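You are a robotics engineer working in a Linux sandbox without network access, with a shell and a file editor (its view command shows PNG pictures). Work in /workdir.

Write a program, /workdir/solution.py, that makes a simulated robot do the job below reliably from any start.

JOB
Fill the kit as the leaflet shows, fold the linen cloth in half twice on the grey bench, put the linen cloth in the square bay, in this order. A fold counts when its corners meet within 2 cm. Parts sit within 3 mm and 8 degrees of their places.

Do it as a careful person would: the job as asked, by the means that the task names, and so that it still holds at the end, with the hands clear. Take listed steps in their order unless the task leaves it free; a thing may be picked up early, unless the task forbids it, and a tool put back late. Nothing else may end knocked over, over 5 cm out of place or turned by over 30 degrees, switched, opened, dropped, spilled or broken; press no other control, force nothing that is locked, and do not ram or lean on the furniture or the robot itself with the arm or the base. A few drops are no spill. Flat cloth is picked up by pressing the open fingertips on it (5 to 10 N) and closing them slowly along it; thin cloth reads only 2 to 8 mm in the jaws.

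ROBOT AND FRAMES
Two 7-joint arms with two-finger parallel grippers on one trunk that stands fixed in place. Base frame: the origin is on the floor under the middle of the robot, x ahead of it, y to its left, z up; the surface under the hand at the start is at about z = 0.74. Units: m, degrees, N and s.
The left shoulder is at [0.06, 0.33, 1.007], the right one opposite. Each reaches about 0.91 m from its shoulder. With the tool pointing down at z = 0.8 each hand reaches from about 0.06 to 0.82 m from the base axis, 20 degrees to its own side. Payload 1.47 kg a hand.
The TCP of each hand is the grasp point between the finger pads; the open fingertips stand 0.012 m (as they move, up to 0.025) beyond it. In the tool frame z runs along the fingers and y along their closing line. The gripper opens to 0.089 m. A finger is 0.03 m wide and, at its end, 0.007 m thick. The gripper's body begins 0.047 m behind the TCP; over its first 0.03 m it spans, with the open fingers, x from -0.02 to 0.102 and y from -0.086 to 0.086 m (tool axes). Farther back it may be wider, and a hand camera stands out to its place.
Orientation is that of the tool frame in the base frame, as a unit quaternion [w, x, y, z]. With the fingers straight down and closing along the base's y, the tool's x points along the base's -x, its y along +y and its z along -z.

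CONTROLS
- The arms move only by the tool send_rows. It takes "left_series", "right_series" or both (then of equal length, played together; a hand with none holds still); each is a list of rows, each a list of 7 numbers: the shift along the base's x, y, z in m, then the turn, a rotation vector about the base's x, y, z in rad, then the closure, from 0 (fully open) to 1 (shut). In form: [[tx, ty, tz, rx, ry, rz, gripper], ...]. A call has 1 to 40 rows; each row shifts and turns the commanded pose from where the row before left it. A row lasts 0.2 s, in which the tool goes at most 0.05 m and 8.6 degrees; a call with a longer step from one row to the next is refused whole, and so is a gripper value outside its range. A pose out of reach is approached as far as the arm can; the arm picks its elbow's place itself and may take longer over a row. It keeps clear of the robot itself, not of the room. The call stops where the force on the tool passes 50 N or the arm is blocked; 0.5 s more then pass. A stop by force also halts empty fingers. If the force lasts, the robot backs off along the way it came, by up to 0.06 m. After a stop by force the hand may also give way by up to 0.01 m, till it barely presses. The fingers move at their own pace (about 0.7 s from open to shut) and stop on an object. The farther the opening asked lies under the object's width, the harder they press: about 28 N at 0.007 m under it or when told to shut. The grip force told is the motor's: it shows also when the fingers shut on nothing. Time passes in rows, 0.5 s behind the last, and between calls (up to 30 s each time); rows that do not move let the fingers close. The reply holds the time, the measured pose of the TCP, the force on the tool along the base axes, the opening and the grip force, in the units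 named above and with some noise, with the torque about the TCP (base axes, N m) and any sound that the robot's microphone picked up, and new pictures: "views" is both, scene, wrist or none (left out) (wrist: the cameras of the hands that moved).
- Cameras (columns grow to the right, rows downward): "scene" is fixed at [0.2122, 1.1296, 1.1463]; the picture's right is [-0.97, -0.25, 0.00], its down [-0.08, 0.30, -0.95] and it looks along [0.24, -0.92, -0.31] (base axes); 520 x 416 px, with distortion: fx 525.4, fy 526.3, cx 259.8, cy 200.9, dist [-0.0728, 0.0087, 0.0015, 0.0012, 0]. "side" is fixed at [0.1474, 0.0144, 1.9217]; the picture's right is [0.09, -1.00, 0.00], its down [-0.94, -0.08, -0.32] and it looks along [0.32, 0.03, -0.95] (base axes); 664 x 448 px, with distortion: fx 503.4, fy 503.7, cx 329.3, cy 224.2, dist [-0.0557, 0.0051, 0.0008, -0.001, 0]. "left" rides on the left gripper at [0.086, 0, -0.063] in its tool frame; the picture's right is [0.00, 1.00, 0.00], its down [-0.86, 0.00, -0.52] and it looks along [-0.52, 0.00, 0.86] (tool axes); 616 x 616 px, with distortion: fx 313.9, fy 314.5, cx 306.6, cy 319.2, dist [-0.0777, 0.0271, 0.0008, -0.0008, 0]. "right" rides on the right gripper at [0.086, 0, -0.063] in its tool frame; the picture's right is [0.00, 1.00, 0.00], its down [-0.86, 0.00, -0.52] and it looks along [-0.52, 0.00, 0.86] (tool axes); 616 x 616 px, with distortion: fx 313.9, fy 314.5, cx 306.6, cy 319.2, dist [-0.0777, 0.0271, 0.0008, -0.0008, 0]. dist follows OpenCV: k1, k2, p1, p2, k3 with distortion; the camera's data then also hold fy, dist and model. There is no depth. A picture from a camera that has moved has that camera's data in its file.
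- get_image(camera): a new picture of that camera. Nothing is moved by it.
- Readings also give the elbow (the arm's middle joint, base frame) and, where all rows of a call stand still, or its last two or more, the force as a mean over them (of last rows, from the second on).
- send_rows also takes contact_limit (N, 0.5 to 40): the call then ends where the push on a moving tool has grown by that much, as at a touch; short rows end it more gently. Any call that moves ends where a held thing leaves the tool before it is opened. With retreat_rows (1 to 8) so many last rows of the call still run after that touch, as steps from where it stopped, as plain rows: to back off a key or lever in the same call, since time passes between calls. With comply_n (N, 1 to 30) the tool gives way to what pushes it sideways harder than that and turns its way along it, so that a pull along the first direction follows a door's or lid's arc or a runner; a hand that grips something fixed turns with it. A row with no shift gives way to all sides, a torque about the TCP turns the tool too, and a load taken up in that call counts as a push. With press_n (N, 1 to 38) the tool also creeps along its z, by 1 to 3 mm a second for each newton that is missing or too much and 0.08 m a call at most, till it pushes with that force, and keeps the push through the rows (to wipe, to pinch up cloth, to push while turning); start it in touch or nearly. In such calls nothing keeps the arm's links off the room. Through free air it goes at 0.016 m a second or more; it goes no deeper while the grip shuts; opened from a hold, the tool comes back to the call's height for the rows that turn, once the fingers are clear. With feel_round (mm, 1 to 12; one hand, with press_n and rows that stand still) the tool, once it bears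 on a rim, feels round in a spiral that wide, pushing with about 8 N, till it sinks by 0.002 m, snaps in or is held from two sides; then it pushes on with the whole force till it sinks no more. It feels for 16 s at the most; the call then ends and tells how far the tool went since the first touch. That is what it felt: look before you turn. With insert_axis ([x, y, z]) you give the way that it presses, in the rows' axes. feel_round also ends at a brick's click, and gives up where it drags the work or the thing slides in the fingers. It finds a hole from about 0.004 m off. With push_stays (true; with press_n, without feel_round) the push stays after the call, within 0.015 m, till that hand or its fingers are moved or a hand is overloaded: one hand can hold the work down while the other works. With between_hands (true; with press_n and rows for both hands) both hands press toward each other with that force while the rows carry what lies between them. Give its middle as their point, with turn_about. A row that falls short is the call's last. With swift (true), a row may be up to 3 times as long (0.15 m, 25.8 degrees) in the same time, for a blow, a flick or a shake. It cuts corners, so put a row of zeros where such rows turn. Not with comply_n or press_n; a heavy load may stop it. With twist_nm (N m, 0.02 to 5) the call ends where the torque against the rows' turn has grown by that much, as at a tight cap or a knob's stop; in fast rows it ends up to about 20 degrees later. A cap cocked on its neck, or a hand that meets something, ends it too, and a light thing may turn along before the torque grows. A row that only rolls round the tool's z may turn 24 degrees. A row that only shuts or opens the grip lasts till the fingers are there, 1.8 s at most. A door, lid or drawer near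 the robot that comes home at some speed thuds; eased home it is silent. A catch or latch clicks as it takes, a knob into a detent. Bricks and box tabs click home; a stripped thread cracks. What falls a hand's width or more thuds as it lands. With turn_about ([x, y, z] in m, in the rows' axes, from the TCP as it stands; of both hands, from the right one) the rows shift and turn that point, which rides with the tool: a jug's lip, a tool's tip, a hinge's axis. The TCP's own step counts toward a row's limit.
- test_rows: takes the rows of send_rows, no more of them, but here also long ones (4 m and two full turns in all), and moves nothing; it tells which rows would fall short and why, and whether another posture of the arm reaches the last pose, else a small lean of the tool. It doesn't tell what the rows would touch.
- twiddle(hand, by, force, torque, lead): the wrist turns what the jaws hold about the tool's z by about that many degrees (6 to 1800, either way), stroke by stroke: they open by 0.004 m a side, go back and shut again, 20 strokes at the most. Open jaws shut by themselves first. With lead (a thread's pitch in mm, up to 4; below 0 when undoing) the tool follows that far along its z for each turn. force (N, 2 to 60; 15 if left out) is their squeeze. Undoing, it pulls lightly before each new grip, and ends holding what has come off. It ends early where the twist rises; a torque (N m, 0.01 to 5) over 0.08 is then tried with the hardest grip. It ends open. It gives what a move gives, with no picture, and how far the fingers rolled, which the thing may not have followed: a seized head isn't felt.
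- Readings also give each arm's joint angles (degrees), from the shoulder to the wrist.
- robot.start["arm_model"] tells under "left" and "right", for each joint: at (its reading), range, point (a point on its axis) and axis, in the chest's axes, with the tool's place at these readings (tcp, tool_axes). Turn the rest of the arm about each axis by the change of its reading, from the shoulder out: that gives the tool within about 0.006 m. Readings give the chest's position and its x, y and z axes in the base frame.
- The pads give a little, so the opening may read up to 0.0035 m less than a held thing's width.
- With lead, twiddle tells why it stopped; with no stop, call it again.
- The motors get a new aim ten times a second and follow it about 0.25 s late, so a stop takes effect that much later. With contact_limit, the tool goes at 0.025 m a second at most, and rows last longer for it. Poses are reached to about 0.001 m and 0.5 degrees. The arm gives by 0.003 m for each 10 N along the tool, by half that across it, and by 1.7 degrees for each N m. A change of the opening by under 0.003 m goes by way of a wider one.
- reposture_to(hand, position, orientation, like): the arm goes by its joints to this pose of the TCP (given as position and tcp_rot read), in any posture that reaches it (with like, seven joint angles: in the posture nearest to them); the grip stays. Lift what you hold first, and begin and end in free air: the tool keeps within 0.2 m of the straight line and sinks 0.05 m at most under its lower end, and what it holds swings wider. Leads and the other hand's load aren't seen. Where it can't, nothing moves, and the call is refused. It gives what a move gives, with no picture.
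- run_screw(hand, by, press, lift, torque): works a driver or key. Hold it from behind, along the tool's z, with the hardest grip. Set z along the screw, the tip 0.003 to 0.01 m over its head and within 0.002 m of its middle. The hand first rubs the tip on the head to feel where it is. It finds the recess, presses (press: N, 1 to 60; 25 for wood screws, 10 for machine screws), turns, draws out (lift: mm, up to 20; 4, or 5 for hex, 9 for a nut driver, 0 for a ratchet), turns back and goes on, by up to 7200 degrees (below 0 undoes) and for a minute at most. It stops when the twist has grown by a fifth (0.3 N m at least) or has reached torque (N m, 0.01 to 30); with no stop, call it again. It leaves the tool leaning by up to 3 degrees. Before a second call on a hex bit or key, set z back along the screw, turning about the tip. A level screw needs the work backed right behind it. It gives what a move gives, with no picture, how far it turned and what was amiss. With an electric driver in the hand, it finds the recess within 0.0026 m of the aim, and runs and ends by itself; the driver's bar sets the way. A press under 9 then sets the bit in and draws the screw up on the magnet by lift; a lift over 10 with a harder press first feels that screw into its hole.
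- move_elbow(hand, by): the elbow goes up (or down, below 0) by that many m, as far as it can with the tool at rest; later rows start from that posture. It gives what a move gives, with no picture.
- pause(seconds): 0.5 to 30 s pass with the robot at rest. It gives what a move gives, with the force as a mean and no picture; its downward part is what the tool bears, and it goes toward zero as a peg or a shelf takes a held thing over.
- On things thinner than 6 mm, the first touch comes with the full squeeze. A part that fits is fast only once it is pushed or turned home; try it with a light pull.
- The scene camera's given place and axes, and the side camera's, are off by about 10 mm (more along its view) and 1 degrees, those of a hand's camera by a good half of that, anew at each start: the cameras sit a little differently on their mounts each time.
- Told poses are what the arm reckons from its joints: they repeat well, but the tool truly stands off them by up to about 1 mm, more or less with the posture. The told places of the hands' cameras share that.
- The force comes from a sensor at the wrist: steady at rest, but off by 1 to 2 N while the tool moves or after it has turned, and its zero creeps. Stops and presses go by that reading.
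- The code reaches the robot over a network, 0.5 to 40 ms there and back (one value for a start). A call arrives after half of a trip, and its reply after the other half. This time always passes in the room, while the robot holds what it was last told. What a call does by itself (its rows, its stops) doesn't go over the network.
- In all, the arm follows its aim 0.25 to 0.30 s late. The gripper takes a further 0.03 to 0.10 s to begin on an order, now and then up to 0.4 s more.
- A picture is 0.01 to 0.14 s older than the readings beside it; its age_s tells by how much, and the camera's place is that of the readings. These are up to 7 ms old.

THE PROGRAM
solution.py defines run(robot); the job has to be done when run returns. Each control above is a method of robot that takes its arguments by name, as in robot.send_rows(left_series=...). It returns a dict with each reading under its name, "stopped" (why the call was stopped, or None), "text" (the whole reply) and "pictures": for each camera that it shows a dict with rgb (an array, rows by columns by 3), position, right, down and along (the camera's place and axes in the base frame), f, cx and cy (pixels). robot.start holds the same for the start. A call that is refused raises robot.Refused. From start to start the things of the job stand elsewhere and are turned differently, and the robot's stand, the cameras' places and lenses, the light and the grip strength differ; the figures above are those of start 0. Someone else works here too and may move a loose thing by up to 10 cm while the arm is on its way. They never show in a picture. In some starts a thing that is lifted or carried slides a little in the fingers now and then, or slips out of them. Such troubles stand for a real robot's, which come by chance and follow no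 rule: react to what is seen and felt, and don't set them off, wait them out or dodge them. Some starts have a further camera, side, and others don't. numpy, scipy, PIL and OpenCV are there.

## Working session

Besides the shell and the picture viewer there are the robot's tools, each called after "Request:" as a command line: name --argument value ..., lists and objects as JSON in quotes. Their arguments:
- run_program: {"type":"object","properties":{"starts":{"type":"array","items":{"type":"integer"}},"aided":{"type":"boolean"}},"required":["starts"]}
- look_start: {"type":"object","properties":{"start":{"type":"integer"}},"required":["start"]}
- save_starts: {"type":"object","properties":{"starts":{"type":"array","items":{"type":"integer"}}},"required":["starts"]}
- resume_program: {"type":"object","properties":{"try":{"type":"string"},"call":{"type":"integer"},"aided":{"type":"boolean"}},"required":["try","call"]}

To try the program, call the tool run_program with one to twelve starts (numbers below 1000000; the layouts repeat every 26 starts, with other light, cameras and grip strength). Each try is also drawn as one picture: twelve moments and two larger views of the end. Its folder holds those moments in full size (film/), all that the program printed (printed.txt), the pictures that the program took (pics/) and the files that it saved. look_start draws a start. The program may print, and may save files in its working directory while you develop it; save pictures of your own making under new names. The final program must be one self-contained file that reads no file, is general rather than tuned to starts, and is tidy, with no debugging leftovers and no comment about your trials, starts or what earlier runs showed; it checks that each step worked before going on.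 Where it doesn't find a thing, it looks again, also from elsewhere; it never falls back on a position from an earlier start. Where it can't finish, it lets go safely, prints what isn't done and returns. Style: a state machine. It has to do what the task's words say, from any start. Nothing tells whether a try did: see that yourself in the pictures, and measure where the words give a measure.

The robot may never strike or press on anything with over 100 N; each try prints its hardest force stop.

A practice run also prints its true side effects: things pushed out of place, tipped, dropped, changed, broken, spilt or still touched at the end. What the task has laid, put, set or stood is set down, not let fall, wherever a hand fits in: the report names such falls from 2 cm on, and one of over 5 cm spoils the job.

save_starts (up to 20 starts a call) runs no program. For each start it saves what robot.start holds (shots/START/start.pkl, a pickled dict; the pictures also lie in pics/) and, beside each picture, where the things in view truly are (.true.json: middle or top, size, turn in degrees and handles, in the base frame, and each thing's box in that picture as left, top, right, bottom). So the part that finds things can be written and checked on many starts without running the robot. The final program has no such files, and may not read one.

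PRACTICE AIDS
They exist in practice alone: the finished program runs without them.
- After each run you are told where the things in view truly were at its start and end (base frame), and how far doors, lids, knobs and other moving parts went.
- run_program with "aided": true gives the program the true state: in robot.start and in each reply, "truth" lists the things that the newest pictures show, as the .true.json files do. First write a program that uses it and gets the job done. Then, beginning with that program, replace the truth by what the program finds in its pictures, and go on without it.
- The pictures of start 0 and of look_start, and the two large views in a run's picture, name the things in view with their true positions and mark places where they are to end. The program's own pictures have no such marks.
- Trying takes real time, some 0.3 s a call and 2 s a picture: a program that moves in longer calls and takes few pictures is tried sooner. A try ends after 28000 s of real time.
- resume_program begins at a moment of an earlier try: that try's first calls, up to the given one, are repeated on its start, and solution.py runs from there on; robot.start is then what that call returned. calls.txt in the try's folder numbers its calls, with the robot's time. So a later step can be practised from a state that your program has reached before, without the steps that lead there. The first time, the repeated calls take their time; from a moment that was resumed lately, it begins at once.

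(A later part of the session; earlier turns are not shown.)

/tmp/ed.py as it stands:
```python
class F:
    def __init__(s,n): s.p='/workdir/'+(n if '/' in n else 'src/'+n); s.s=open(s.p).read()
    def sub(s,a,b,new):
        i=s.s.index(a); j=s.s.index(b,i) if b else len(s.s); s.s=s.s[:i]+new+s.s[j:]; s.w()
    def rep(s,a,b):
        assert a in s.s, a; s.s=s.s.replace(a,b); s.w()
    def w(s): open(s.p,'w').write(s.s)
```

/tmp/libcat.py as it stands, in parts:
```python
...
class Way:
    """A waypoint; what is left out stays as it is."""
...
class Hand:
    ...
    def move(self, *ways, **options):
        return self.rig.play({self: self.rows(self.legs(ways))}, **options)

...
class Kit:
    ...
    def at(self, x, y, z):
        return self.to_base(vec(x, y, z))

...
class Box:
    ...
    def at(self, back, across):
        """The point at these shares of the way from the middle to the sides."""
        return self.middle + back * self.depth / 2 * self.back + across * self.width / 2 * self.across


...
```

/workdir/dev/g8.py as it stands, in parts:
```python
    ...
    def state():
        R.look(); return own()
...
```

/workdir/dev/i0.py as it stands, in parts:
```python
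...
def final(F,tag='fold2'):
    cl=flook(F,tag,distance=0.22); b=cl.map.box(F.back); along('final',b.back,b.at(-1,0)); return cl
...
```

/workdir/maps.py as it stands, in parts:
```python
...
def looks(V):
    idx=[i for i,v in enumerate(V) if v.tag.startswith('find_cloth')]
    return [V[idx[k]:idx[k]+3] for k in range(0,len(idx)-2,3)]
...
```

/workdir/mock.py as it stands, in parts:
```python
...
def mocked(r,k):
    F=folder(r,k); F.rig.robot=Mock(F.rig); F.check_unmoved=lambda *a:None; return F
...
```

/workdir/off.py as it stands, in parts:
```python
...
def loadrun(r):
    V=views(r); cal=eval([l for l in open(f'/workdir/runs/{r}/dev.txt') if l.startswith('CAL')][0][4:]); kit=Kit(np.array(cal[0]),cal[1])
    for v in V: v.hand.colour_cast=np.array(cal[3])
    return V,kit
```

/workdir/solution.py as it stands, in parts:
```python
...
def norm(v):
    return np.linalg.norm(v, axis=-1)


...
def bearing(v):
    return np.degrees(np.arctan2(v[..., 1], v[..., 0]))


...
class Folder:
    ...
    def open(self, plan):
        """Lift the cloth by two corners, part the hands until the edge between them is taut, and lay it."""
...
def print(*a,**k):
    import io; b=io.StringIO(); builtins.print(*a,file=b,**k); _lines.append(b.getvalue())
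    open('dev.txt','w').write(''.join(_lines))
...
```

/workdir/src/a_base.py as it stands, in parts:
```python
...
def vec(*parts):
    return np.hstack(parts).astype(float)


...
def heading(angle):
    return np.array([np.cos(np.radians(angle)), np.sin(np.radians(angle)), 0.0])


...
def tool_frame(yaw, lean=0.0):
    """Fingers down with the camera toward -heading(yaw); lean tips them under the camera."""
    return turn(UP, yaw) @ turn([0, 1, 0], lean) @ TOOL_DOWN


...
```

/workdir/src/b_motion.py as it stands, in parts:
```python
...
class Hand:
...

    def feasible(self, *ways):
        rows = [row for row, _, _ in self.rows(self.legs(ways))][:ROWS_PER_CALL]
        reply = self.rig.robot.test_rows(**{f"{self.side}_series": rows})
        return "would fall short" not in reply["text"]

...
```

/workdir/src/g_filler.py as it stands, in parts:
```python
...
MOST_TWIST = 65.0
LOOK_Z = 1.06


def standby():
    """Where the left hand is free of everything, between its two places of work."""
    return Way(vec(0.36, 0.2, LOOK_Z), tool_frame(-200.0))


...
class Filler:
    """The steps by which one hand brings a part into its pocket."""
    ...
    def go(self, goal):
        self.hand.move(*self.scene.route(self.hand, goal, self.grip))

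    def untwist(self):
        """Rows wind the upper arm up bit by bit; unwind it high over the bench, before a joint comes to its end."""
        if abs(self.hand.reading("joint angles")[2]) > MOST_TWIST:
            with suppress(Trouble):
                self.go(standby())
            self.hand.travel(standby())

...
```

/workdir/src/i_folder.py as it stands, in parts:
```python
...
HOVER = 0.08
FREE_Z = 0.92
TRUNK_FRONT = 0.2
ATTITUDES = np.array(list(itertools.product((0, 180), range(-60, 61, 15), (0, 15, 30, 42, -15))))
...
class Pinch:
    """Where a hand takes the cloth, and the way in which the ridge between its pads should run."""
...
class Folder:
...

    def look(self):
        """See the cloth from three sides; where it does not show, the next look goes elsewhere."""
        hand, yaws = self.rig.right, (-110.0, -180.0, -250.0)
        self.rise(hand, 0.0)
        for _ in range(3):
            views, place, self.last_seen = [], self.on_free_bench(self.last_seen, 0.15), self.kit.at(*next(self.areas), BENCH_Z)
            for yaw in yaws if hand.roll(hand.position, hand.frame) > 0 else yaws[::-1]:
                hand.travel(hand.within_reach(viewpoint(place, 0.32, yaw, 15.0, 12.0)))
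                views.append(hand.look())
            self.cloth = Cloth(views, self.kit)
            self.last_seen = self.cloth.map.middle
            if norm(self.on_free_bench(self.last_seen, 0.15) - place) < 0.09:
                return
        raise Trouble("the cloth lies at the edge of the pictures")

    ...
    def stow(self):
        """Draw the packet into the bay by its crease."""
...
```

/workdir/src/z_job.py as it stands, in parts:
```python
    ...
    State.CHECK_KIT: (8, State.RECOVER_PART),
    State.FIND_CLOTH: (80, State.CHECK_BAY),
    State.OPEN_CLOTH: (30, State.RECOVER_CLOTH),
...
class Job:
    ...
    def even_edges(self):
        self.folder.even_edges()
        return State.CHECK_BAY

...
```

```bash
cd /workdir; cat > /tmp/e3.py <<'E'
from ed import F
f=F('g_filler.py')
f.rep("""                self.go(standby())
""","""                self.go(standby(max(self.hand.position[2], FREE_Z)))
                self.hand.move(standby())
""")
f.rep("LOOK_Z = 1.06\n","LOOK_Z = 1.06\nFREE_Z = 0.92\n")
f.rep("def standby():","def standby(z=LOOK_Z):")
f.rep("Way(vec(0.36, 0.2, LOOK_Z)","Way(vec(0.36, 0.2, z)")
f=F('i_folder.py')
f.rep("FREE_Z = 0.92\n","")
f=F('z_job.py')
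f.rep("State.FIND_CLOTH: (80,","State.FIND_CLOTH: (30,")
E
PYTHONPATH=/tmp python3 /tmp/e3.py; cat mock.py; cat > /tmp/t.py <<'E'
import mock
from mock import *
r='120_start64'
V,kit=loadrun(r); k=len(looks(V))-1
F=mocked(r,k); F.back=heading(-90); F.stow(); mock.VERB=True; F.even_edges()
Fi=Filler(F.rig.left,F.planner.scene)
F.rig.left.position=kit.at(0.08,0.04,0.87); F.rig.left.frame=tool_frame(-160)
F.rig.state['left_joint angles']=[-84.5, -18.7, 103.7, 128.8, 24.5, 49.6, -11.4]
Fi.untwist()
E
timeout 100 ./py /tmp/t.py 2>&1 | tail -30; cat src/*.py > /tmp/final.py; python3 -m pyflakes /tmp/final.py 2>&1 | head; cat src/a_base.py | head -40; awk 'length>140' /tmp/final.py | wc -l
```

```text
from offf import *
class Mock:
    class Refused(Exception): pass
    def __init__(s,rig): s.rig=rig; s.rows=0; s.calls=0
    def pose(s,side,p,R):
        x,y,z,w=Rotation.from_matrix(R).as_quat(); return {f'{side}_position':p.tolist(),f'{side}_tcp_rot':[w,x,y,z]}
    def send_rows(s,views=None,left_series=None,right_series=None,**o):
        out=dict(stopped=None,text=''); s.calls+=1
        for side,ser in (('left',left_series),('right',right_series)):
            if not ser: continue
            h=getattr(s.rig,side); p,R=h.measured()
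            for r in ser:
                assert norm(r[:3])<=0.05 and np.degrees(norm(r[3:6]))<=8.6 and 0<=r[6]<=1,r
                p=p+r[:3]; R=from_rotvec(r[3:6])@R
            s.rows+=len(ser); out.update(s.pose(side,p,R)); out[f'{side}_opening']=max(FULL_OPENING*(1-r[6]),0.0045)
            ang=h.easy_posture(p,R)
            if ang is not None: out[f'{side}_joint angles']=ang.tolist()
            if VERB: print('   ',side,len(ser),p.round(4),np.round(yaw_and_swing(R)[0]),np.degrees(yaw_and_swing(R)[1]).round(1),round(FULL_OPENING*(1-r[6]),4),o)
        return out
    def reposture_to(s,hand,position,orientation,like):
        w,x,y,z=orientation
        return dict(stopped=None,text='',**s.pose(hand,vec(position),Rotation.from_quat([x,y,z,w]).as_matrix()),**{f'{hand}_joint angles':like})
    def pause(s,seconds): return dict(stopped=None,text='')
VERB=False
def mocked(r,k):
    F=folder(r,k); F.rig.robot=Mock(F.rig); F.check_unmoved=lambda *a:None; return F
if __name__=='__main__':
    import traceback
    for r in sorted(glob.glob('runs/113_*')):
        r=r[5:]
        try: V,kit=loadrun(r)
        except Exception as e: print(r,'no',e); continue
        for k in range(len(looks(V))):
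            try: F=mocked(r,k)
            except Trouble as t: print(r,k,t); continue
            g=F.worst_corner()[0]; s=f'{r} {k} a{F.cloth.map.area/CLOTH_SIDE**2:.2f} gap {g*1000:.0f} open {F.is_open()}'
            for name,ok in (('flatten',0.017<g<0.06),('smooth',F.is_folded_twice(0.016,0.9)),('stow',F.is_folded_twice(0.011,0.935))):
                if ok:
                    try: getattr(F,name)(); s+=f' {name} ok({F.rig.robot.rows})'
                    except Trouble as t: s+=f' {name} T {t}'
            print(s)
    right 4 [0.462  0.0666 0.836 ] 180.0 [ 0.  0. -0.] 0.004 {}
    right 6 [0.462  0.0666 0.789 ] 180.0 [ 0.  0. -0.] 0.004 {}
    right 8 [0.462  0.0666 0.789 ] 180.0 [ 0.  0. -0.] 0.004 {'press_n': 7.0, 'insert_axis': [0.0, 0.0, -1.0]}
    right 8 [0.462  0.0526 0.789 ] 180.0 [ 0.  0. -0.] 0.004 {'press_n': 6.0, 'insert_axis': [0.0, 0.0, -1.0]}
    right 9 [0.462  0.0526 0.849 ] 180.0 [-0.  0.  0.] 0.004 {}
    right 1 [0.462  0.0526 0.849 ] 180.0 [ 0.  0. -0.] 0.004 {}
    right 4 [0.4419 0.0096 0.836 ] 180.0 [ 0.  0. -0.] 0.004 {}
    right 6 [0.4419 0.0096 0.789 ] 180.0 [ 0.  0. -0.] 0.004 {}
    right 8 [0.4419 0.0096 0.789 ] 180.0 [ 0.  0. -0.] 0.004 {'press_n': 7.0, 'insert_axis': [0.0, 0.0, -1.0]}
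    right 6 [0.4419 0.0026 0.789 ] 180.0 [ 0.  0. -0.] 0.004 {'press_n': 6.0, 'insert_axis': [0.0, 0.0, -1.0]}
    right 9 [0.4419 0.0026 0.849 ] 180.0 [-0. -0.  0.] 0.004 {}
    right 1 [0.4419 0.0026 0.849 ] 180.0 [ 0. -0.  0.] 0.004 {}
    left 12 [0.1768 0.5326 1.1089] 140.0 [ 0.  -0.3  0. ] 0.04 {}
    left 4 [0.1768 0.5326 1.2489] 140.0 [ 0.  -0.3  0. ] 0.04 {}
python3.13: No module named pyflakes
"""Fill the class kit, fold the linen cloth twice and lay it in the square bay.

The job runs as a state machine (class Job, at the end).  Everything is found
with the two hand cameras, which are first calibrated on the kit's pockets.
Lengths are in metres and angles in degrees unless a name says otherwise.
"""
import itertools
from collections import Counter
from contextlib import suppress
from dataclasses import dataclass, replace
from enum import Enum, auto
from functools import cached_property, lru_cache

import cv2
import numpy as np
from scipy import ndimage
from scipy.optimize import least_squares
from scipy.spatial.transform import Rotation


class Trouble(Exception):
    """A step did not work; the state machine decides what follows."""


# --------------------------------------------------------------------------
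# Geometry
# --------------------------------------------------------------------------

UP = np.array([0.0, 0.0, 1.0])
TOOL_DOWN = np.diag([-1.0, 1.0, -1.0])


def vec(*parts):
    return np.hstack(parts).astype(float)


def norm(v):
    return np.linalg.norm(v, axis=-1)


1
```

```bash
cd /workdir; awk 'length>140' /tmp/final.py; python3 - <<'E'
import ast,re,builtins
s=open('/tmp/final.py').read(); t=ast.parse(s)
names=[n.name for n in ast.walk(t) if isinstance(n,(ast.FunctionDef,ast.ClassDef))]+[x.id for n in t.body if isinstance(n,ast.Assign) for tt in n.targets for x in ast.walk(tt) if isinstance(x,ast.Name)]
print('unused',[n for n in names if len(re.findall(r'\b'+n+r'\b',s))<2 and n.upper() not in s])
print('unusedc',[n for n in names if n.isupper() and len(re.findall(r'\b'+n+r'\b',s))<2])
defined=set(names)|set(dir(builtins))|{x.id for x in ast.walk(t) if isinstance(x,ast.Name) and isinstance(x.ctx,ast.Store)}|{a.arg for a in ast.walk(t) if isinstance(a,ast.arg)}|{(a.asname or a.name) for n in ast.walk(t) if isinstance(n,(ast.Import,ast.ImportFrom)) for a in n.names}|{h.name for h in ast.walk(t) if isinstance(h,ast.ExceptHandler)}
print('undefined',{x.id for x in ast.walk(t) if isinstance(x,ast.Name)}-defined)
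attrs={x.attr for x in ast.walk(t) if isinstance(x,ast.Attribute) and isinstance(x.value,ast.Name) and x.value.id=='self'}
st={x.attr for x in ast.walk(t) if isinstance(x,ast.Attribute) and isinstance(x.ctx,ast.Store)}|set(names)|{n.target.id for n in ast.walk(t) if isinstance(n,ast.AnnAssign)}
print('attrs',attrs-st)
E
grep -n -i -E "truth|debug|open\(" /tmp/final.py | grep -v "is_open\|def open\|folder.open"; ls runs | sed 's/.*start//' | sort -n | uniq | tail -5 | tr '\n' ' '; cat src/*.py > solution.py; python3 -m py_compile solution.py
```

```text
        pinches = [Pinch(hand, point, bearing(right - left), 0.04, 0.02) for hand, point in ((self.rig.left, left), (self.rig.right, right))]
unused ['feasible']
unusedc []
undefined set()
attrs set()
69 72 74 75 76 
```

```bash
cd /workdir; cat > /tmp/e4.py <<'E'
from ed import F
f=F('b_motion.py'); f.sub("    def feasible(","    def look(","")
f=F('i_folder.py')
f.rep("""        pinches = [Pinch(hand, point, bearing(right - left), 0.04, 0.02) for hand, point in ((self.rig.left, left), (self.rig.right, right))]
        span = norm(right - left)
""","""        ridge, span = bearing(right - left), norm(right - left)
        pinches = [Pinch(self.rig.left, left, ridge, 0.04, 0.02), Pinch(self.rig.right, right, ridge, 0.04, 0.02)]
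""")
E
PYTHONPATH=/tmp python3 /tmp/e4.py; cat src/*.py > solution.py; python3 -m py_compile solution.py; cp solution.py final_121.py; cp -r src src_121; grep -n "def fold_once" -A20 solution.py | tail -14; grep -n "def look(self)" -B6 solution.py | head -12
```

```text
2492-        self.folds = 2
2493-        return State.FIND_CLOTH
2494-
2495-    def smooth_cloth(self):
2496-        self.folder.smooth()
2497-        return State.FIND_CLOTH
2498-
2499-    def stow_cloth(self):
2500-        self.folder.stow()
2501-        return State.EVEN_EDGES
2502-
2503-    def even_edges(self):
2504-        self.folder.even_edges()
2505-        return State.CHECK_BAY
313-        except self.rig.robot.Refused as refusal:
314-            raise Trouble(f"move refused: {refusal}") from None
315-        self.resync()
316-        if reply["stopped"]:
317-            raise Trouble(reply["stopped"])
318-
319:    def look(self):
--
2021-
2022-    def on_free_bench(self, point, margin):
2023-        """The nearest place on the bench right of the kit that lies this far from its ends."""
2024-        x, y, _ = self.kit.from_base(point)
```

Request:
run_program --starts '[78,79,80,81,82,83,84,85,86,87,88,89]' --aided false

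```text
start 78: the program ran to its end; ended at 1385 s after 731 calls; force stops 0; side effects: none; picture: runs/121_start78/film.png
truly, at the start (base frame, m): green gel jar middle [0.432, 0.355, 0.766], turned -100.0 degrees; blue gel jar middle [0.445, 0.298, 0.766], turned 0.0 degrees; pink gel jar middle [0.364, 0.533, 0.754], turned -79.0 degrees; purple gel jar middle [0.515, 0.377, 0.766], turned 95.0 degrees; beige gel jar middle [0.505, 0.295, 0.766], turned 107.0 degrees; ring mould middle [0.427, 0.523, 0.751], turned 147.0 degrees; mixing beaker middle [0.626, 0.405, 0.772], turned 27.0 degrees; gloss bottle middle [0.385, 0.438, 0.791], turned 125.0 degrees; yellow tint bottle middle [0.377, 0.35, 0.787], turned -49.0 degrees; red tint bottle middle [0.666, 0.339, 0.787], turned 37.0 degrees; small resin bottle middle [0.588, 0.497, 0.787], turned 167.0 degrees; linen cloth middle [0.57, -0.324, 0.76], its own corners [[0.643, -0.424, 0.741], [0.592, -0.346, 0.741], [0.525, -0.253, 0.741], [0.462, -0.361, 0.741]], 25% lying open; grey bench top [0.735, 0.205, 0.74], turned -90.0 degrees; square bay top [0.512, -0.006, 0.757], turned -90.0 degrees; class kit middle [0.512, 0.077, 0.762], turned -90.0 degrees; kit board middle [0.63, 0.175, 0.75], turned -90.0 degrees
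truly, at the end (base frame, m): green gel jar middle [0.485, 0.114, 0.774], turned -115.0 degrees; blue gel jar middle [0.539, 0.115, 0.774], turned 30.0 degrees; pink gel jar middle [0.485, 0.223, 0.774], turned -149.0 degrees; purple gel jar middle [0.539, 0.223, 0.774], turned 50.0 degrees; beige gel jar middle [0.485, 0.168, 0.774], turned 62.0 degrees; ring mould middle [0.43, 0.115, 0.771], turned 87.0 degrees; mixing beaker middle [0.431, 0.223, 0.78], turned -2.0 degrees; gloss bottle middle [0.538, 0.169, 0.799], turned 110.0 degrees; yellow tint bottle middle [0.593, 0.115, 0.795], turned -94.0 degrees; red tint bottle middle [0.592, 0.223, 0.795], turned -83.0 degrees; small resin bottle middle [0.593, 0.169, 0.807], turned 108.0 degrees; linen cloth middle [0.513, -0.024, 0.763], its own corners [[0.45, -0.093, 0.758], [0.451, -0.094, 0.758], [0.449, -0.071, 0.771], [0.455, -0.083, 0.768]], 24% lying open; square bay top [0.512, -0.005, 0.757], turned -90.0 degrees
FOLD_ONCE: the hands cannot get at the cloth
FOLD_ONCE: the hands cannot get at the cloth

start 79: the program ran to its end; ended at 427 s after 231 calls; force stops 0; side effects: none; picture: runs/121_start79/film.png
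truly, at the start (base frame, m): green gel jar middle [0.372, 0.578, 0.754], turned -56.0 degrees; blue gel jar middle [0.473, 0.486, 0.766], turned 29.0 degrees; pink gel jar middle [0.558, 0.46, 0.766], turned 113.0 degrees; purple gel jar middle [0.487, 0.593, 0.754], turned -105.0 degrees; beige gel jar middle [0.428, 0.582, 0.754], turned 170.0 degrees; ring mould middle [0.603, 0.355, 0.763], turned -153.0 degrees; mixing beaker middle [0.516, 0.394, 0.772], turned -8.0 degrees; gloss bottle middle [0.424, 0.376, 0.791], turned 116.0 degrees; yellow tint bottle middle [0.297, 0.356, 0.775], turned 19.0 degrees; red tint bottle middle [0.612, 0.558, 0.751], turned -180.0 degrees; small resin bottle middle [0.668, 0.463, 0.799], turned 97.0 degrees; linen cloth middle [0.47, -0.246, 0.757], its own corners [[0.534, -0.334, 0.741], [0.493, -0.249, 0.741], [0.43, -0.173, 0.741], [0.359, -0.285, 0.741]], 26% lying open; grey bench top [0.685, 0.255, 0.74], turned -90.0 degrees; square bay top [0.462, 0.044, 0.757], turned -90.0 degrees; class kit middle [0.462, 0.127, 0.762], turned -90.0 degrees; kit board middle [0.58, 0.225, 0.75], turned -90.0 degrees
truly, at the end (base frame, m): green gel jar middle [0.372, 0.578, 0.754], turned -56.0 degrees; blue gel jar middle [0.473, 0.486, 0.766], turned 29.0 degrees; pink gel jar middle [0.558, 0.46, 0.766], turned 113.0 degrees; purple gel jar middle [0.487, 0.593, 0.754], turned -105.0 degrees; beige gel jar middle [0.428, 0.582, 0.754], turned 170.0 degrees; ring mould middle [0.603, 0.355, 0.763], turned -153.0 degrees; mixing beaker middle [0.516, 0.394, 0.772], turned -8.0 degrees; gloss bottle middle [0.424, 0.376, 0.791], turned 116.0 degrees; yellow tint bottle middle [0.543, 0.165, 0.795], turned 19.0 degrees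; red tint bottle middle [0.612, 0.558, 0.751], turned -180.0 degrees; small resin bottle middle [0.542, 0.219, 0.807], turned -68.0 degrees; linen cloth middle [0.47, -0.246, 0.757], its own corners [[0.534, -0.334, 0.741], [0.493, -0.249, 0.741], [0.43, -0.173, 0.741], [0.359, -0.285, 0.741]], 26% lying open; grey bench top [0.685, 0.255, 0.74], turned -90.0 degrees; square bay top [0.462, 0.044, 0.757], turned -90.0 degrees; folded green t-shirt middle [0.45, 0.907, 0.771], turned -89.0 degrees
INSPECT_PART: the red tint bottle is not where it was
INSPECT_PART: the red tint bottle is not where it was
Not done: the red tint bottle in its pocket, the blue gel jar in its pocket, the gloss bottle in its pocket, the purple gel jar in its pocket, the green gel jar in its pocket, the beige gel jar in its pocket, the pink gel jar in its pocket, the ring mould in its pocket, the mixing beaker in its pocket, the first fold, the second fold, the cloth in the bay

start 80: the program ran to its end; ended at 827 s after 440 calls; force stops 0; side effects: none; picture: runs/121_start80/film.png
truly, at the start (base frame, m): green gel jar middle [0.2, 0.454, 0.76], turned 131.0 degrees; blue gel jar middle [0.199, 0.259, 0.76], turned 169.0 degrees; pink gel jar middle [0.48, 0.487, 0.76], turned -24.0 degrees; purple gel jar middle [0.326, 0.443, 0.766], turned -90.0 degrees; beige gel jar middle [0.392, 0.505, 0.754], turned -85.0 degrees; ring mould middle [0.366, 0.33, 0.763], turned -70.0 degrees; mixing beaker middle [0.383, 0.424, 0.772], turned 169.0 degrees; gloss bottle middle [0.295, 0.376, 0.791], turned 142.0 degrees; yellow tint bottle middle [0.297, 0.496, 0.775], turned 105.0 degrees; red tint bottle middle [0.521, 0.418, 0.787], turned 25.0 degrees;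 small resin bottle middle [0.468, 0.34, 0.799], turned 2.0 degrees; linen cloth middle [0.431, -0.292, 0.754], its own corners [[0.472, -0.403, 0.741], [0.442, -0.321, 0.741], [0.407, -0.197, 0.741], [0.318, -0.243, 0.741]], 27% lying open; grey bench top [0.585, 0.205, 0.74], turned -90.0 degrees; square bay top [0.362, -0.006, 0.757], turned -90.0 degrees; class kit leaflet middle [0.644, 0.175, 0.885], turned -90.0 degrees; class kit middle [0.362, 0.077, 0.762], turned -90.0 degrees
truly, at the end (base frame, m): green gel jar middle [0.334, 0.114, 0.774], turned -95.0 degrees; blue gel jar middle [0.388, 0.114, 0.774], turned 113.0 degrees; pink gel jar middle [0.334, 0.221, 0.774], turned -102.0 degrees; purple gel jar middle [0.389, 0.221, 0.774], turned -150.0 degrees; beige gel jar middle [0.335, 0.168, 0.774], turned -160.0 degrees; ring mould middle [0.281, 0.113, 0.771], turned -100.0 degrees; mixing beaker middle [0.28, 0.221, 0.78], turned 124.0 degrees; gloss bottle middle [0.389, 0.168, 0.799], turned 142.0 degrees; yellow tint bottle middle [0.442, 0.114, 0.795], turned 0.0 degrees; red tint bottle middle [0.442, 0.221, 0.795], turned -50.0 degrees; small resin bottle middle [0.443, 0.168, 0.807], turned -43.0 degrees; linen cloth middle [0.358, -0.028, 0.762], its own corners [[0.291, -0.089, 0.758], [0.297, -0.083, 0.758], [0.289, -0.092, 0.761], [0.29, -0.091, 0.759]], 25% lying open; grey bench top [0.585, 0.205, 0.74], turned -90.0 degrees; square bay top [0.361, -0.006, 0.757], turned -90.0 degrees; green t-shirt middle [0.609, 0.641, 0.775], its own corners (two of the hem, then the upper outer ends) [[0.529, 0.646, 0.742], [0.606, 0.664, 0.742], [0.627, 0.541, 0.741], [0.549, 0.713, 0.743]], the middle of its top edge [0.702, 0.588, 0.742],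 18% lying open

start 81: the program ran to its end; ended at 1634 s after 827 calls; force stops 0; side effects: none; picture: runs/121_start81/film.png
truly, at the start (base frame, m): green gel jar middle [0.311, 0.324, 0.766], turned 144.0 degrees; blue gel jar middle [0.331, 0.238, 0.766], turned 96.0 degrees; pink gel jar middle [0.483, 0.316, 0.766], turned 51.0 degrees; purple gel jar middle [0.407, 0.348, 0.766], turned -18.0 degrees; beige gel jar middle [0.496, 0.244, 0.766], turned -16.0 degrees; ring mould middle [0.39, 0.219, 0.763], turned 73.0 degrees; mixing beaker middle [0.34, 0.441, 0.76], turned 170.0 degrees; gloss bottle middle [0.407, 0.296, 0.791], turned -19.0 degrees; yellow tint bottle middle [0.413, 0.409, 0.775], turned 42.0 degrees; red tint bottle middle [0.297, 0.393, 0.775], turned 82.0 degrees; small resin bottle middle [0.535, 0.36, 0.799], turned -96.0 degrees; linen cloth middle [0.424, -0.382, 0.754], its own corners [[0.455, -0.489, 0.741], [0.435, -0.408, 0.741], [0.386, -0.292, 0.741], [0.324, -0.336, 0.741]], 25% lying open; grey bench top [0.635, 0.105, 0.74], turned -90.0 degrees; square bay top [0.412, -0.106, 0.757], turned -90.0 degrees; class kit middle [0.412, -0.023, 0.762], turned -90.0 degrees; kit board middle [0.53, 0.075, 0.75], turned -90.0 degrees
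truly, at the end (base frame, m): green gel jar middle [0.384, 0.015, 0.774], turned 129.0 degrees; blue gel jar middle [0.439, 0.015, 0.774], turned 95.0 degrees; pink gel jar middle [0.385, 0.123, 0.774], turned 6.0 degrees; purple gel jar middle [0.439, 0.123, 0.774], turned -63.0 degrees; beige gel jar middle [0.385, 0.069, 0.774], turned -46.0 degrees; ring mould middle [0.33, 0.015, 0.771], turned 15.0 degrees; mixing beaker middle [0.331, 0.123, 0.78], turned 125.0 degrees; gloss bottle middle [0.439, 0.069, 0.799], turned 41.0 degrees; yellow tint bottle middle [0.493, 0.015, 0.795], turned -40.0 degrees; red tint bottle middle [0.493, 0.123, 0.795], turned 112.0 degrees; small resin bottle middle [0.493, 0.068, 0.807], turned -141.0 degrees; linen cloth middle [0.41, -0.13, 0.763], its own corners [[0.349, -0.194, 0.757], [0.354, -0.192, 0.76], [0.35, -0.194, 0.761], [0.351, -0.188, 0.778]], 24% lying open; grey bench top [0.635, 0.105, 0.74], turned -90.0 degrees; square bay top [0.412, -0.105, 0.757], turned -90.0 degrees; folded green t-shirt middle [0.4, 0.757, 0.771], turned -89.0 degrees; folded green t-shirt middle [0.408, 0.762, 0.75], turned -91.0 degrees
PICK_PART: the fingers missed the ring mould
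INSPECT_PART: the ring mould is not where it was
PUT_PART: the ring mould did not come down to its place
PUT_PART: the ring mould did not come down to its place
OPEN_CLOTH: the cloth is taut between the hands
OPEN_CLOTH: the cloth is taut between the hands
OPEN_CLOTH: stopped in row 13 (right hand): the held thing left the tool; the commanded pose is now the measured one
OPEN_CLOTH: the cloth is taut between the hands

start 82: the program ran to its end; ended at 814 s after 445 calls; force stops 0; side effects: none; picture: runs/121_start82/film.png
truly, at the start (base frame, m): green gel jar middle [0.488, 0.495, 0.754], turned 161.0 degrees; blue gel jar middle [0.367, 0.322, 0.766], turned -137.0 degrees; pink gel jar middle [0.597, 0.496, 0.754], turned -155.0 degrees; purple gel jar middle [0.435, 0.438, 0.766], turned 123.0 degrees; beige gel jar middle [0.462, 0.369, 0.766], turned 162.0 degrees; ring mould middle [0.627, 0.311, 0.763], turned -138.0 degrees; mixing beaker middle [0.666, 0.437, 0.772], turned 3.0 degrees; gloss bottle middle [0.54, 0.433, 0.791], turned 71.0 degrees; yellow tint bottle middle [0.346, 0.399, 0.775], turned 170.0 degrees; red tint bottle middle [0.529, 0.314, 0.787], turned -19.0 degrees; small resin bottle middle [0.418, 0.503, 0.787], turned 74.0 degrees; linen cloth middle [0.631, -0.283, 0.755], its own corners [[0.645, -0.398, 0.741], [0.637, -0.297, 0.741], [0.604, -0.2, 0.741], [0.535, -0.225, 0.741]], 25% lying open; grey bench top [0.735, 0.205, 0.74], turned -90.0 degrees; square bay top [0.512, -0.006, 0.757], turned -90.0 degrees; class kit middle [0.512, 0.077, 0.762], turned -90.0 degrees; kit board middle [0.63, 0.175, 0.75], turned -90.0 degrees
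truly, at the end (base frame, m): green gel jar middle [0.485, 0.115, 0.774], turned 131.0 degrees; blue gel jar middle [0.538, 0.114, 0.774], turned -152.0 degrees; pink gel jar middle [0.485, 0.223, 0.774], turned 126.0 degrees; purple gel jar middle [0.538, 0.222, 0.774], turned 63.0 degrees; beige gel jar middle [0.484, 0.169, 0.774], turned 118.0 degrees; ring mould middle [0.43, 0.115, 0.771], turned -168.0 degrees; mixing beaker middle [0.431, 0.223, 0.78], turned -27.0 degrees; gloss bottle middle [0.538, 0.169, 0.799], turned 56.0 degrees; yellow tint bottle middle [0.593, 0.115, 0.795], turned 138.0 degrees; red tint bottle middle [0.593, 0.223, 0.795], turned -79.0 degrees; small resin bottle middle [0.593, 0.168, 0.807], turned 0.0 degrees; linen cloth middle [0.512, -0.03, 0.761], its own corners [[0.448, -0.094, 0.758], [0.451, -0.093, 0.759], [0.447, -0.094, 0.759], [0.45, -0.094, 0.767]], 25% lying open; grey bench top [0.735, 0.205, 0.74], turned -90.0 degrees; square bay top [0.512, -0.005, 0.757], turned -90.0 degrees
PUT_PART: stopped in row 12 (left hand): the held thing left the tool; the commanded pose is now the measured one

start 83: the program ran to its end; ended at 999 s after 518 calls; force stops 0; side effects: none; picture: runs/121_start83/film.png
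truly, at the start (base frame, m): green gel jar middle [0.34, 0.569, 0.766], turned -100.0 degrees; blue gel jar middle [0.301, 0.469, 0.761], turned -118.0 degrees; pink gel jar middle [0.331, 0.402, 0.766], turned 57.0 degrees; purple gel jar middle [0.556, 0.465, 0.766], turned -104.0 degrees; beige gel jar middle [0.448, 0.637, 0.754], turned 119.0 degrees; ring mould middle [0.378, 0.632, 0.751], turned -176.0 degrees; mixing beaker middle [0.408, 0.515, 0.772], turned 124.0 degrees; gloss bottle middle [0.415, 0.438, 0.791], turned 23.0 degrees; yellow tint bottle middle [0.629, 0.548, 0.787], turned 125.0 degrees; red tint bottle middle [0.5, 0.454, 0.787], turned 28.0 degrees; small resin bottle middle [0.587, 0.398, 0.799], turned 164.0 degrees; linen cloth middle [0.475, -0.222, 0.756], its own corners [[0.547, -0.303, 0.741], [0.5, -0.211, 0.74], [0.399, -0.146, 0.741], [0.361, -0.242, 0.741]], 27% lying open; grey bench top [0.685, 0.305, 0.74], turned -90.0 degrees; square bay top [0.462, 0.094, 0.757], turned -90.0 degrees; class kit middle [0.462, 0.177, 0.762], turned -90.0 degrees; kit board middle [0.58, 0.275, 0.75], turned -90.0 degrees
truly, at the end (base frame, m): green gel jar middle [0.434, 0.215, 0.774], turned -160.0 degrees; blue gel jar middle [0.488, 0.215, 0.774], turned 91.0 degrees; pink gel jar middle [0.435, 0.323, 0.774], turned -2.0 degrees; purple gel jar middle [0.488, 0.323, 0.774], turned -164.0 degrees; beige gel jar middle [0.435, 0.269, 0.774], turned 30.0 degrees; ring mould middle [0.38, 0.215, 0.771], turned 124.0 degrees; mixing beaker middle [0.38, 0.323, 0.78], turned 94.0 degrees; gloss bottle middle [0.489, 0.269, 0.799], turned 8.0 degrees; yellow tint bottle middle [0.542, 0.215, 0.795], turned 96.0 degrees; red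 tint bottle middle [0.542, 0.323, 0.795], turned -47.0 degrees; small resin bottle middle [0.543, 0.269, 0.807], turned 119.0 degrees; linen cloth middle [0.46, 0.061, 0.761], its own corners [[0.393, 0.016, 0.77], [0.398, 0.009, 0.762], [0.401, 0.036, 0.76], [0.397, 0.006, 0.758]], 23% lying open; square bay top [0.462, 0.095, 0.757], turned -90.0 degrees; class kit middle [0.462, 0.178, 0.762], turned -90.0 degrees; kit board middle [0.58, 0.275, 0.75], turned -90.0 degrees

start 84: the program ran to its end; ended at 874 s after 470 calls; force stops 0; side effects: none; picture: runs/121_start84/film.png
truly, at the start (base frame, m): green gel jar middle [0.402, 0.393, 0.766], turned -90.0 degrees; blue gel jar middle [0.441, 0.328, 0.766], turned -176.0 degrees; pink gel jar middle [0.576, 0.469, 0.754], turned 124.0 degrees; purple gel jar middle [0.703, 0.443, 0.754], turned -73.0 degrees; beige gel jar middle [0.501, 0.324, 0.766], turned -94.0 degrees; ring mould middle [0.547, 0.387, 0.763], turned -61.0 degrees; mixing beaker middle [0.648, 0.242, 0.772], turned 137.0 degrees; gloss bottle middle [0.396, 0.453, 0.779], turned 31.0 degrees; yellow tint bottle middle [0.351, 0.261, 0.775], turned 113.0 degrees; red tint bottle middle [0.504, 0.48, 0.775], turned -149.0 degrees; small resin bottle middle [0.456, 0.435, 0.787], turned -88.0 degrees; linen cloth middle [0.558, -0.254, 0.759], its own corners [[0.579, -0.368, 0.741], [0.579, -0.268, 0.741], [0.556, -0.18, 0.741], [0.468, -0.301, 0.741]], 30% lying open; grey bench top [0.735, 0.155, 0.74], turned -90.0 degrees; square bay top [0.512, -0.056, 0.757], turned -90.0 degrees; class kit middle [0.512, 0.027, 0.762], turned -90.0 degrees; kit board middle [0.63, 0.125, 0.75], turned -90.0 degrees
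truly, at the end (base frame, m): green gel jar middle [0.484, 0.064, 0.774], turned -120.0 degrees; blue gel jar middle [0.539, 0.064, 0.774], turned -141.0 degrees; pink gel jar middle [0.484, 0.172, 0.774], turned 64.0 degrees; purple gel jar middle [0.539, 0.172, 0.774], turned -132.0 degrees; beige gel jar middle [0.484, 0.118, 0.774], turned -139.0 degrees; ring mould middle [0.431, 0.064, 0.771], turned -90.0 degrees; mixing beaker middle [0.43, 0.172, 0.78], turned 166.0 degrees; gloss bottle middle [0.538, 0.119, 0.799], turned -28.0 degrees; yellow tint bottle middle [0.593, 0.065, 0.795], turned 99.0 degrees; red tint bottle middle [0.592, 0.172, 0.795], turned 136.0 degrees; small resin bottle middle [0.592, 0.119, 0.807], turned -149.0 degrees; linen cloth middle [0.507, -0.08, 0.761], its own corners [[0.44, -0.144, 0.758], [0.444, -0.143, 0.759], [0.441, -0.144, 0.76], [0.443, -0.139, 0.77]], 25% lying open; grey bench top [0.735, 0.155, 0.74], turned -90.0 degrees; square bay top [0.512, -0.056, 0.757], turned -90.0 degrees; folded green t-shirt middle [0.5, 0.807, 0.771], turned -89.0 degrees
PICK_PART: the fingers missed the blue gel jar
INSPECT_PART: the blue gel jar is not where it was

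start 85: the program ran to its end; ended at 762 s after 419 calls; force stops 0; side effects: none; picture: runs/121_start85/film.png
truly, at the start (base frame, m): green gel jar middle [0.638, 0.493, 0.766], turned -38.0 degrees; blue gel jar middle [0.619, 0.349, 0.766], turned 19.0 degrees; pink gel jar middle [0.567, 0.575, 0.754], turned -60.0 degrees; purple gel jar middle [0.703, 0.513, 0.766], turned 9.0 degrees; beige gel jar middle [0.375, 0.542, 0.754], turned 75.0 degrees; ring mould middle [0.411, 0.357, 0.763], turned 176.0 degrees; mixing beaker middle [0.45, 0.562, 0.76], turned 41.0 degrees; gloss bottle middle [0.665, 0.382, 0.791], turned 178.0 degrees; yellow tint bottle middle [0.389, 0.455, 0.787], turned -142.0 degrees; red tint bottle middle [0.465, 0.504, 0.787], turned -158.0 degrees; small resin bottle middle [0.535, 0.403, 0.799], turned 87.0 degrees; linen cloth middle [0.563, -0.262, 0.757], its own corners [[0.647, -0.337, 0.741], [0.584, -0.269, 0.741], [0.506, -0.172, 0.741], [0.447, -0.308, 0.742]], 29% lying open; grey bench top [0.735, 0.255, 0.74], turned -90.0 degrees; square bay top [0.512, 0.044, 0.757], turned -90.0 degrees; class kit middle [0.512, 0.127, 0.762], turned -90.0 degrees; folded green t-shirt middle [0.5, 0.907, 0.771], turned -89.0 degrees
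truly, at the end (base frame, m): green gel jar middle [0.485, 0.165, 0.774], turned -69.0 degrees; blue gel jar middle [0.539, 0.164, 0.774], turned -11.0 degrees; pink gel jar middle [0.486, 0.272, 0.774], turned -135.0 degrees; purple gel jar middle [0.539, 0.272, 0.774], turned -36.0 degrees; beige gel jar middle [0.486, 0.219, 0.774], turned -1.0 degrees; ring mould middle [0.431, 0.165, 0.771], turned 145.0 degrees; mixing beaker middle [0.431, 0.272, 0.78], turned -5.0 degrees; gloss bottle middle [0.54, 0.218, 0.799], turned -122.0 degrees; yellow tint bottle middle [0.594, 0.164, 0.795], turned -172.0 degrees; red tint bottle middle [0.593, 0.272, 0.795], turned 82.0 degrees; small resin bottle middle [0.594, 0.218, 0.807], turned 27.0 degrees; linen cloth middle [0.517, 0.021, 0.761], its own corners [[0.457, -0.044, 0.758], [0.458, -0.044, 0.759], [0.455, -0.044, 0.76], [0.456, -0.041, 0.77]], 24% lying open; grey bench top [0.735, 0.255, 0.74], turned -90.0 degrees; square bay top [0.512, 0.044, 0.757], turned -90.0 degrees

start 86: the program ran to its end; ended at 1438 s after 742 calls; force stops 0; side effects: none; picture: runs/121_start86/film.png
truly, at the start (base frame, m): green gel jar middle [0.415, 0.438, 0.754], turned 124.0 degrees; blue gel jar middle [0.535, 0.465, 0.754], turned 21.0 degrees; pink gel jar middle [0.389, 0.245, 0.766], turned -123.0 degrees; purple gel jar middle [0.34, 0.453, 0.754], turned -27.0 degrees; beige gel jar middle [0.629, 0.389, 0.766], turned 25.0 degrees; ring mould middle [0.364, 0.323, 0.763], turned 8.0 degrees; mixing beaker middle [0.451, 0.29, 0.772], turned 114.0 degrees; gloss bottle middle [0.585, 0.248, 0.791], turned -119.0 degrees; yellow tint bottle middle [0.502, 0.296, 0.787], turned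 -86.0 degrees; red tint bottle middle [0.527, 0.39, 0.787], turned 23.0 degrees; small resin bottle middle [0.542, 0.33, 0.799], turned -177.0 degrees; linen cloth middle [0.46, -0.315, 0.755], its own corners [[0.544, -0.381, 0.741], [0.479, -0.322, 0.741], [0.365, -0.267, 0.741], [0.356, -0.371, 0.741]], 28% lying open; grey bench top [0.685, 0.155, 0.74], turned -90.0 degrees; square bay top [0.462, -0.056, 0.757], turned -90.0 degrees; class kit middle [0.462, 0.027, 0.762], turned -90.0 degrees; kit board middle [0.58, 0.125, 0.75], turned -90.0 degrees
truly, at the end (base frame, m): green gel jar middle [0.434, 0.064, 0.774], turned 95.0 degrees; blue gel jar middle [0.489, 0.064, 0.774], turned -8.0 degrees; pink gel jar middle [0.434, 0.172, 0.774], turned -153.0 degrees; purple gel jar middle [0.488, 0.172, 0.774], turned -103.0 degrees; beige gel jar middle [0.435, 0.118, 0.774], turned -20.0 degrees; ring mould middle [0.381, 0.065, 0.771], turned -22.0 degrees; mixing beaker middle [0.381, 0.172, 0.78], turned 84.0 degrees; gloss bottle middle [0.489, 0.119, 0.799], turned -104.0 degrees; yellow tint bottle middle [0.543, 0.065, 0.795], turned -130.0 degrees; red tint bottle middle [0.543, 0.172, 0.795], turned -37.0 degrees; small resin bottle middle [0.543, 0.118, 0.807], turned 153.0 degrees; linen cloth middle [0.461, -0.079, 0.763], its own corners [[0.397, -0.137, 0.758], [0.396, -0.138, 0.76], [0.397, -0.142, 0.762], [0.4, -0.143, 0.763]], 22% lying open; grey bench top [0.685, 0.155, 0.74], turned -90.0 degrees; square bay top [0.462, -0.055, 0.757], turned -90.0 degrees; folded green t-shirt middle [0.449, 0.807, 0.771], turned -89.0 degrees

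start 87: the program ran to its end; ended at 1004 s after 529 calls; force stops 0; side effects: none; picture: runs/121_start87/film.png
truly, at the start (base frame, m): green gel jar middle [0.651, 0.492, 0.754], turned 44.0 degrees; blue gel jar middle [0.413, 0.466, 0.754], turned -13.0 degrees; pink gel jar middle [0.481, 0.483, 0.754], turned -7.0 degrees; purple gel jar middle [0.57, 0.443, 0.754], turned -101.0 degrees; beige gel jar middle [0.49, 0.396, 0.766], turned 14.0 degrees; ring mould middle [0.457, 0.261, 0.763], turned -83.0 degrees; mixing beaker middle [0.661, 0.248, 0.772], turned 88.0 degrees; gloss bottle middle [0.402, 0.246, 0.779], turned 158.0 degrees; yellow tint bottle middle [0.717, 0.451, 0.775], turned 44.0 degrees; red tint bottle middle [0.743, 0.387, 0.787], turned -98.0 degrees; small resin bottle middle [0.529, 0.298, 0.799], turned -138.0 degrees; linen cloth middle [0.578, -0.391, 0.759], its own corners [[0.606, -0.506, 0.741], [0.591, -0.412, 0.741], [0.562, -0.293, 0.741], [0.475, -0.424, 0.741]], 26% lying open; grey bench top [0.785, 0.155, 0.74], turned -90.0 degrees; square bay top [0.562, -0.056, 0.757], turned -90.0 degrees; class kit middle [0.562, 0.027, 0.762], turned -90.0 degrees; folded green t-shirt middle [0.55, 0.807, 0.771], turned -89.0 degrees
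truly, at the end (base frame, m): green gel jar middle [0.535, 0.065, 0.774], turned 23.0 degrees; blue gel jar middle [0.588, 0.064, 0.774], turned -44.0 degrees; pink gel jar middle [0.535, 0.172, 0.774], turned -66.0 degrees; purple gel jar middle [0.588, 0.173, 0.774], turned -161.0 degrees; beige gel jar middle [0.535, 0.119, 0.774], turned -53.0 degrees; ring mould middle [0.48, 0.065, 0.771], turned -98.0 degrees; mixing beaker middle [0.481, 0.172, 0.78], turned 56.0 degrees; gloss bottle middle [0.588, 0.118, 0.799], turned 172.0 degrees; yellow tint bottle middle [0.643, 0.065, 0.795], turned 29.0 degrees; red tint bottle middle [0.643, 0.172, 0.795], turned -159.0 degrees; small resin bottle middle [0.643, 0.118, 0.807], turned 179.0 degrees; linen cloth middle [0.564, -0.085, 0.762], its own corners [[0.5, -0.144, 0.758], [0.503, -0.143, 0.758], [0.497, -0.144, 0.762], [0.499, -0.144, 0.759]], 21% lying open; square bay top [0.562, -0.056, 0.757], turned -90.0 degrees
SIGHT_LEFT: the kit does not show
PUT_PART: stopped in row 14 (left hand): the held thing left the tool; the commanded pose is now the measured one

start 88: the program ran to its end; ended at 818 s after 437 calls; force stops 0; side effects: none; picture: runs/121_start88/film.png
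truly, at the start (base frame, m): green gel jar middle [0.51, 0.381, 0.766], turned 127.0 degrees; blue gel jar middle [0.328, 0.38, 0.766], turned -11.0 degrees; pink gel jar middle [0.598, 0.288, 0.766], turned -94.0 degrees; purple gel jar middle [0.63, 0.459, 0.766], turned 35.0 degrees; beige gel jar middle [0.415, 0.506, 0.754], turned 174.0 degrees; ring mould middle [0.394, 0.335, 0.763], turned 87.0 degrees; mixing beaker middle [0.555, 0.514, 0.76], turned -22.0 degrees; gloss bottle middle [0.611, 0.373, 0.791], turned 177.0 degrees; yellow tint bottle middle [0.303, 0.493, 0.775], turned -74.0 degrees; red tint bottle middle [0.512, 0.439, 0.787], turned 88.0 degrees; small resin bottle middle [0.448, 0.435, 0.799], turned -159.0 degrees; linen cloth middle [0.488, -0.355, 0.756], its own corners [[0.546, -0.429, 0.741], [0.504, -0.348, 0.741], [0.423, -0.279, 0.741], [0.374, -0.37, 0.742]], 26% lying open; grey bench top [0.685, 0.205, 0.74], turned -90.0 degrees; square bay top [0.462, -0.006, 0.757], turned -90.0 degrees; class kit middle [0.462, 0.077, 0.762], turned -90.0 degrees; kit board middle [0.58, 0.175, 0.75], turned -90.0 degrees
truly, at the end (base frame, m): green gel jar middle [0.434, 0.114, 0.774], turned 112.0 degrees; blue gel jar middle [0.489, 0.114, 0.774], turned -41.0 degrees; pink gel jar middle [0.434, 0.222, 0.774], turned -79.0 degrees; purple gel jar middle [0.488, 0.222, 0.774], turned -24.0 degrees; beige gel jar middle [0.434, 0.168, 0.774], turned 98.0 degrees; ring mould middle [0.38, 0.115, 0.771], turned 59.0 degrees; mixing beaker middle [0.381, 0.222, 0.78], turned -52.0 degrees; gloss bottle middle [0.489, 0.168, 0.799], turned 137.0 degrees; yellow tint bottle middle [0.543, 0.114, 0.795], turned -133.0 degrees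; red tint bottle middle [0.543, 0.222, 0.795], turned -32.0 degrees; small resin bottle middle [0.542, 0.168, 0.807], turned 141.0 degrees; linen cloth middle [0.459, -0.033, 0.762], its own corners [[0.393, -0.092, 0.758], [0.396, -0.091, 0.759], [0.391, -0.093, 0.759], [0.395, -0.092, 0.77]], 22% lying open; grey bench top [0.685, 0.205, 0.74], turned -90.0 degrees; square bay top [0.461, -0.005, 0.757], turned -90.0 degrees

start 89: the program ran to its end; ended at 574 s after 315 calls; force stops 0; side effects: none; picture: runs/121_start89/film.png
truly, at the start (base frame, m): green gel jar middle [0.58, 0.537, 0.754], turned 94.0 degrees; blue gel jar middle [0.595, 0.446, 0.766], turned 179.0 degrees; pink gel jar middle [0.39, 0.429, 0.766], turned -44.0 degrees; purple gel jar middle [0.479, 0.292, 0.766], turned -175.0 degrees; beige gel jar middle [0.349, 0.235, 0.76], turned 9.0 degrees; ring mould middle [0.412, 0.515, 0.751], turned 104.0 degrees; mixing beaker middle [0.72, 0.426, 0.772], turned -88.0 degrees; gloss bottle middle [0.558, 0.289, 0.791], turned -106.0 degrees; yellow tint bottle middle [0.591, 0.363, 0.787], turned 20.0 degrees; red tint bottle middle [0.472, 0.343, 0.787], turned 118.0 degrees; small resin bottle middle [0.527, 0.454, 0.799], turned 102.0 degrees; linen cloth middle [0.525, -0.306, 0.76], its own corners [[0.609, -0.394, 0.741], [0.548, -0.317, 0.741], [0.476, -0.241, 0.741], [0.417, -0.346, 0.741]], 24% lying open; grey bench top [0.735, 0.205, 0.74], turned -90.0 degrees; square bay top [0.512, -0.006, 0.757], turned -90.0 degrees; class kit middle [0.512, 0.077, 0.762], turned -90.0 degrees; kit board middle [0.63, 0.175, 0.75], turned -90.0 degrees
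truly, at the end (base frame, m): green gel jar middle [0.485, 0.115, 0.774], turned 64.0 degrees; blue gel jar middle [0.539, 0.115, 0.774], turned 149.0 degrees; pink gel jar middle [0.39, 0.429, 0.766], turned -44.0 degrees; purple gel jar middle [0.539, 0.223, 0.774], turned 141.0 degrees; beige gel jar middle [0.488, 0.17, 0.78], turned -74.0 degrees; ring mould middle [0.412, 0.515, 0.751], turned 104.0 degrees; mixing beaker middle [0.72, 0.426, 0.772], turned -88.0 degrees; gloss bottle middle [0.539, 0.169, 0.799], turned -106.0 degrees; yellow tint bottle middle [0.593, 0.115, 0.795], turned -10.0 degrees; red tint bottle middle [0.594, 0.223, 0.795], turned 119.0 degrees; small resin bottle middle [0.593, 0.169, 0.807], turned 42.0 degrees; linen cloth middle [0.525, -0.306, 0.76], its own corners [[0.609, -0.394, 0.741], [0.548, -0.317, 0.741], [0.476, -0.241, 0.741], [0.417, -0.346, 0.741]], 24% lying open; grey bench top [0.735, 0.205, 0.74], turned -90.0 degrees; square bay top [0.512, -0.005, 0.757], turned -90.0 degrees; class kit middle [0.512, 0.078, 0.762], turned -90.0 degrees; kit board middle [0.63, 0.175, 0.75], turned -90.0 degrees
PUT_PART: stopped in row 23 (left hand): the held thing left the tool; the commanded pose is now the measured one
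Not done: the beige gel jar in its pocket, the pink gel jar in its pocket, the ring mould in its pocket, the mixing beaker in its pocket, the first fold, the second fold, the cloth in the bay
```

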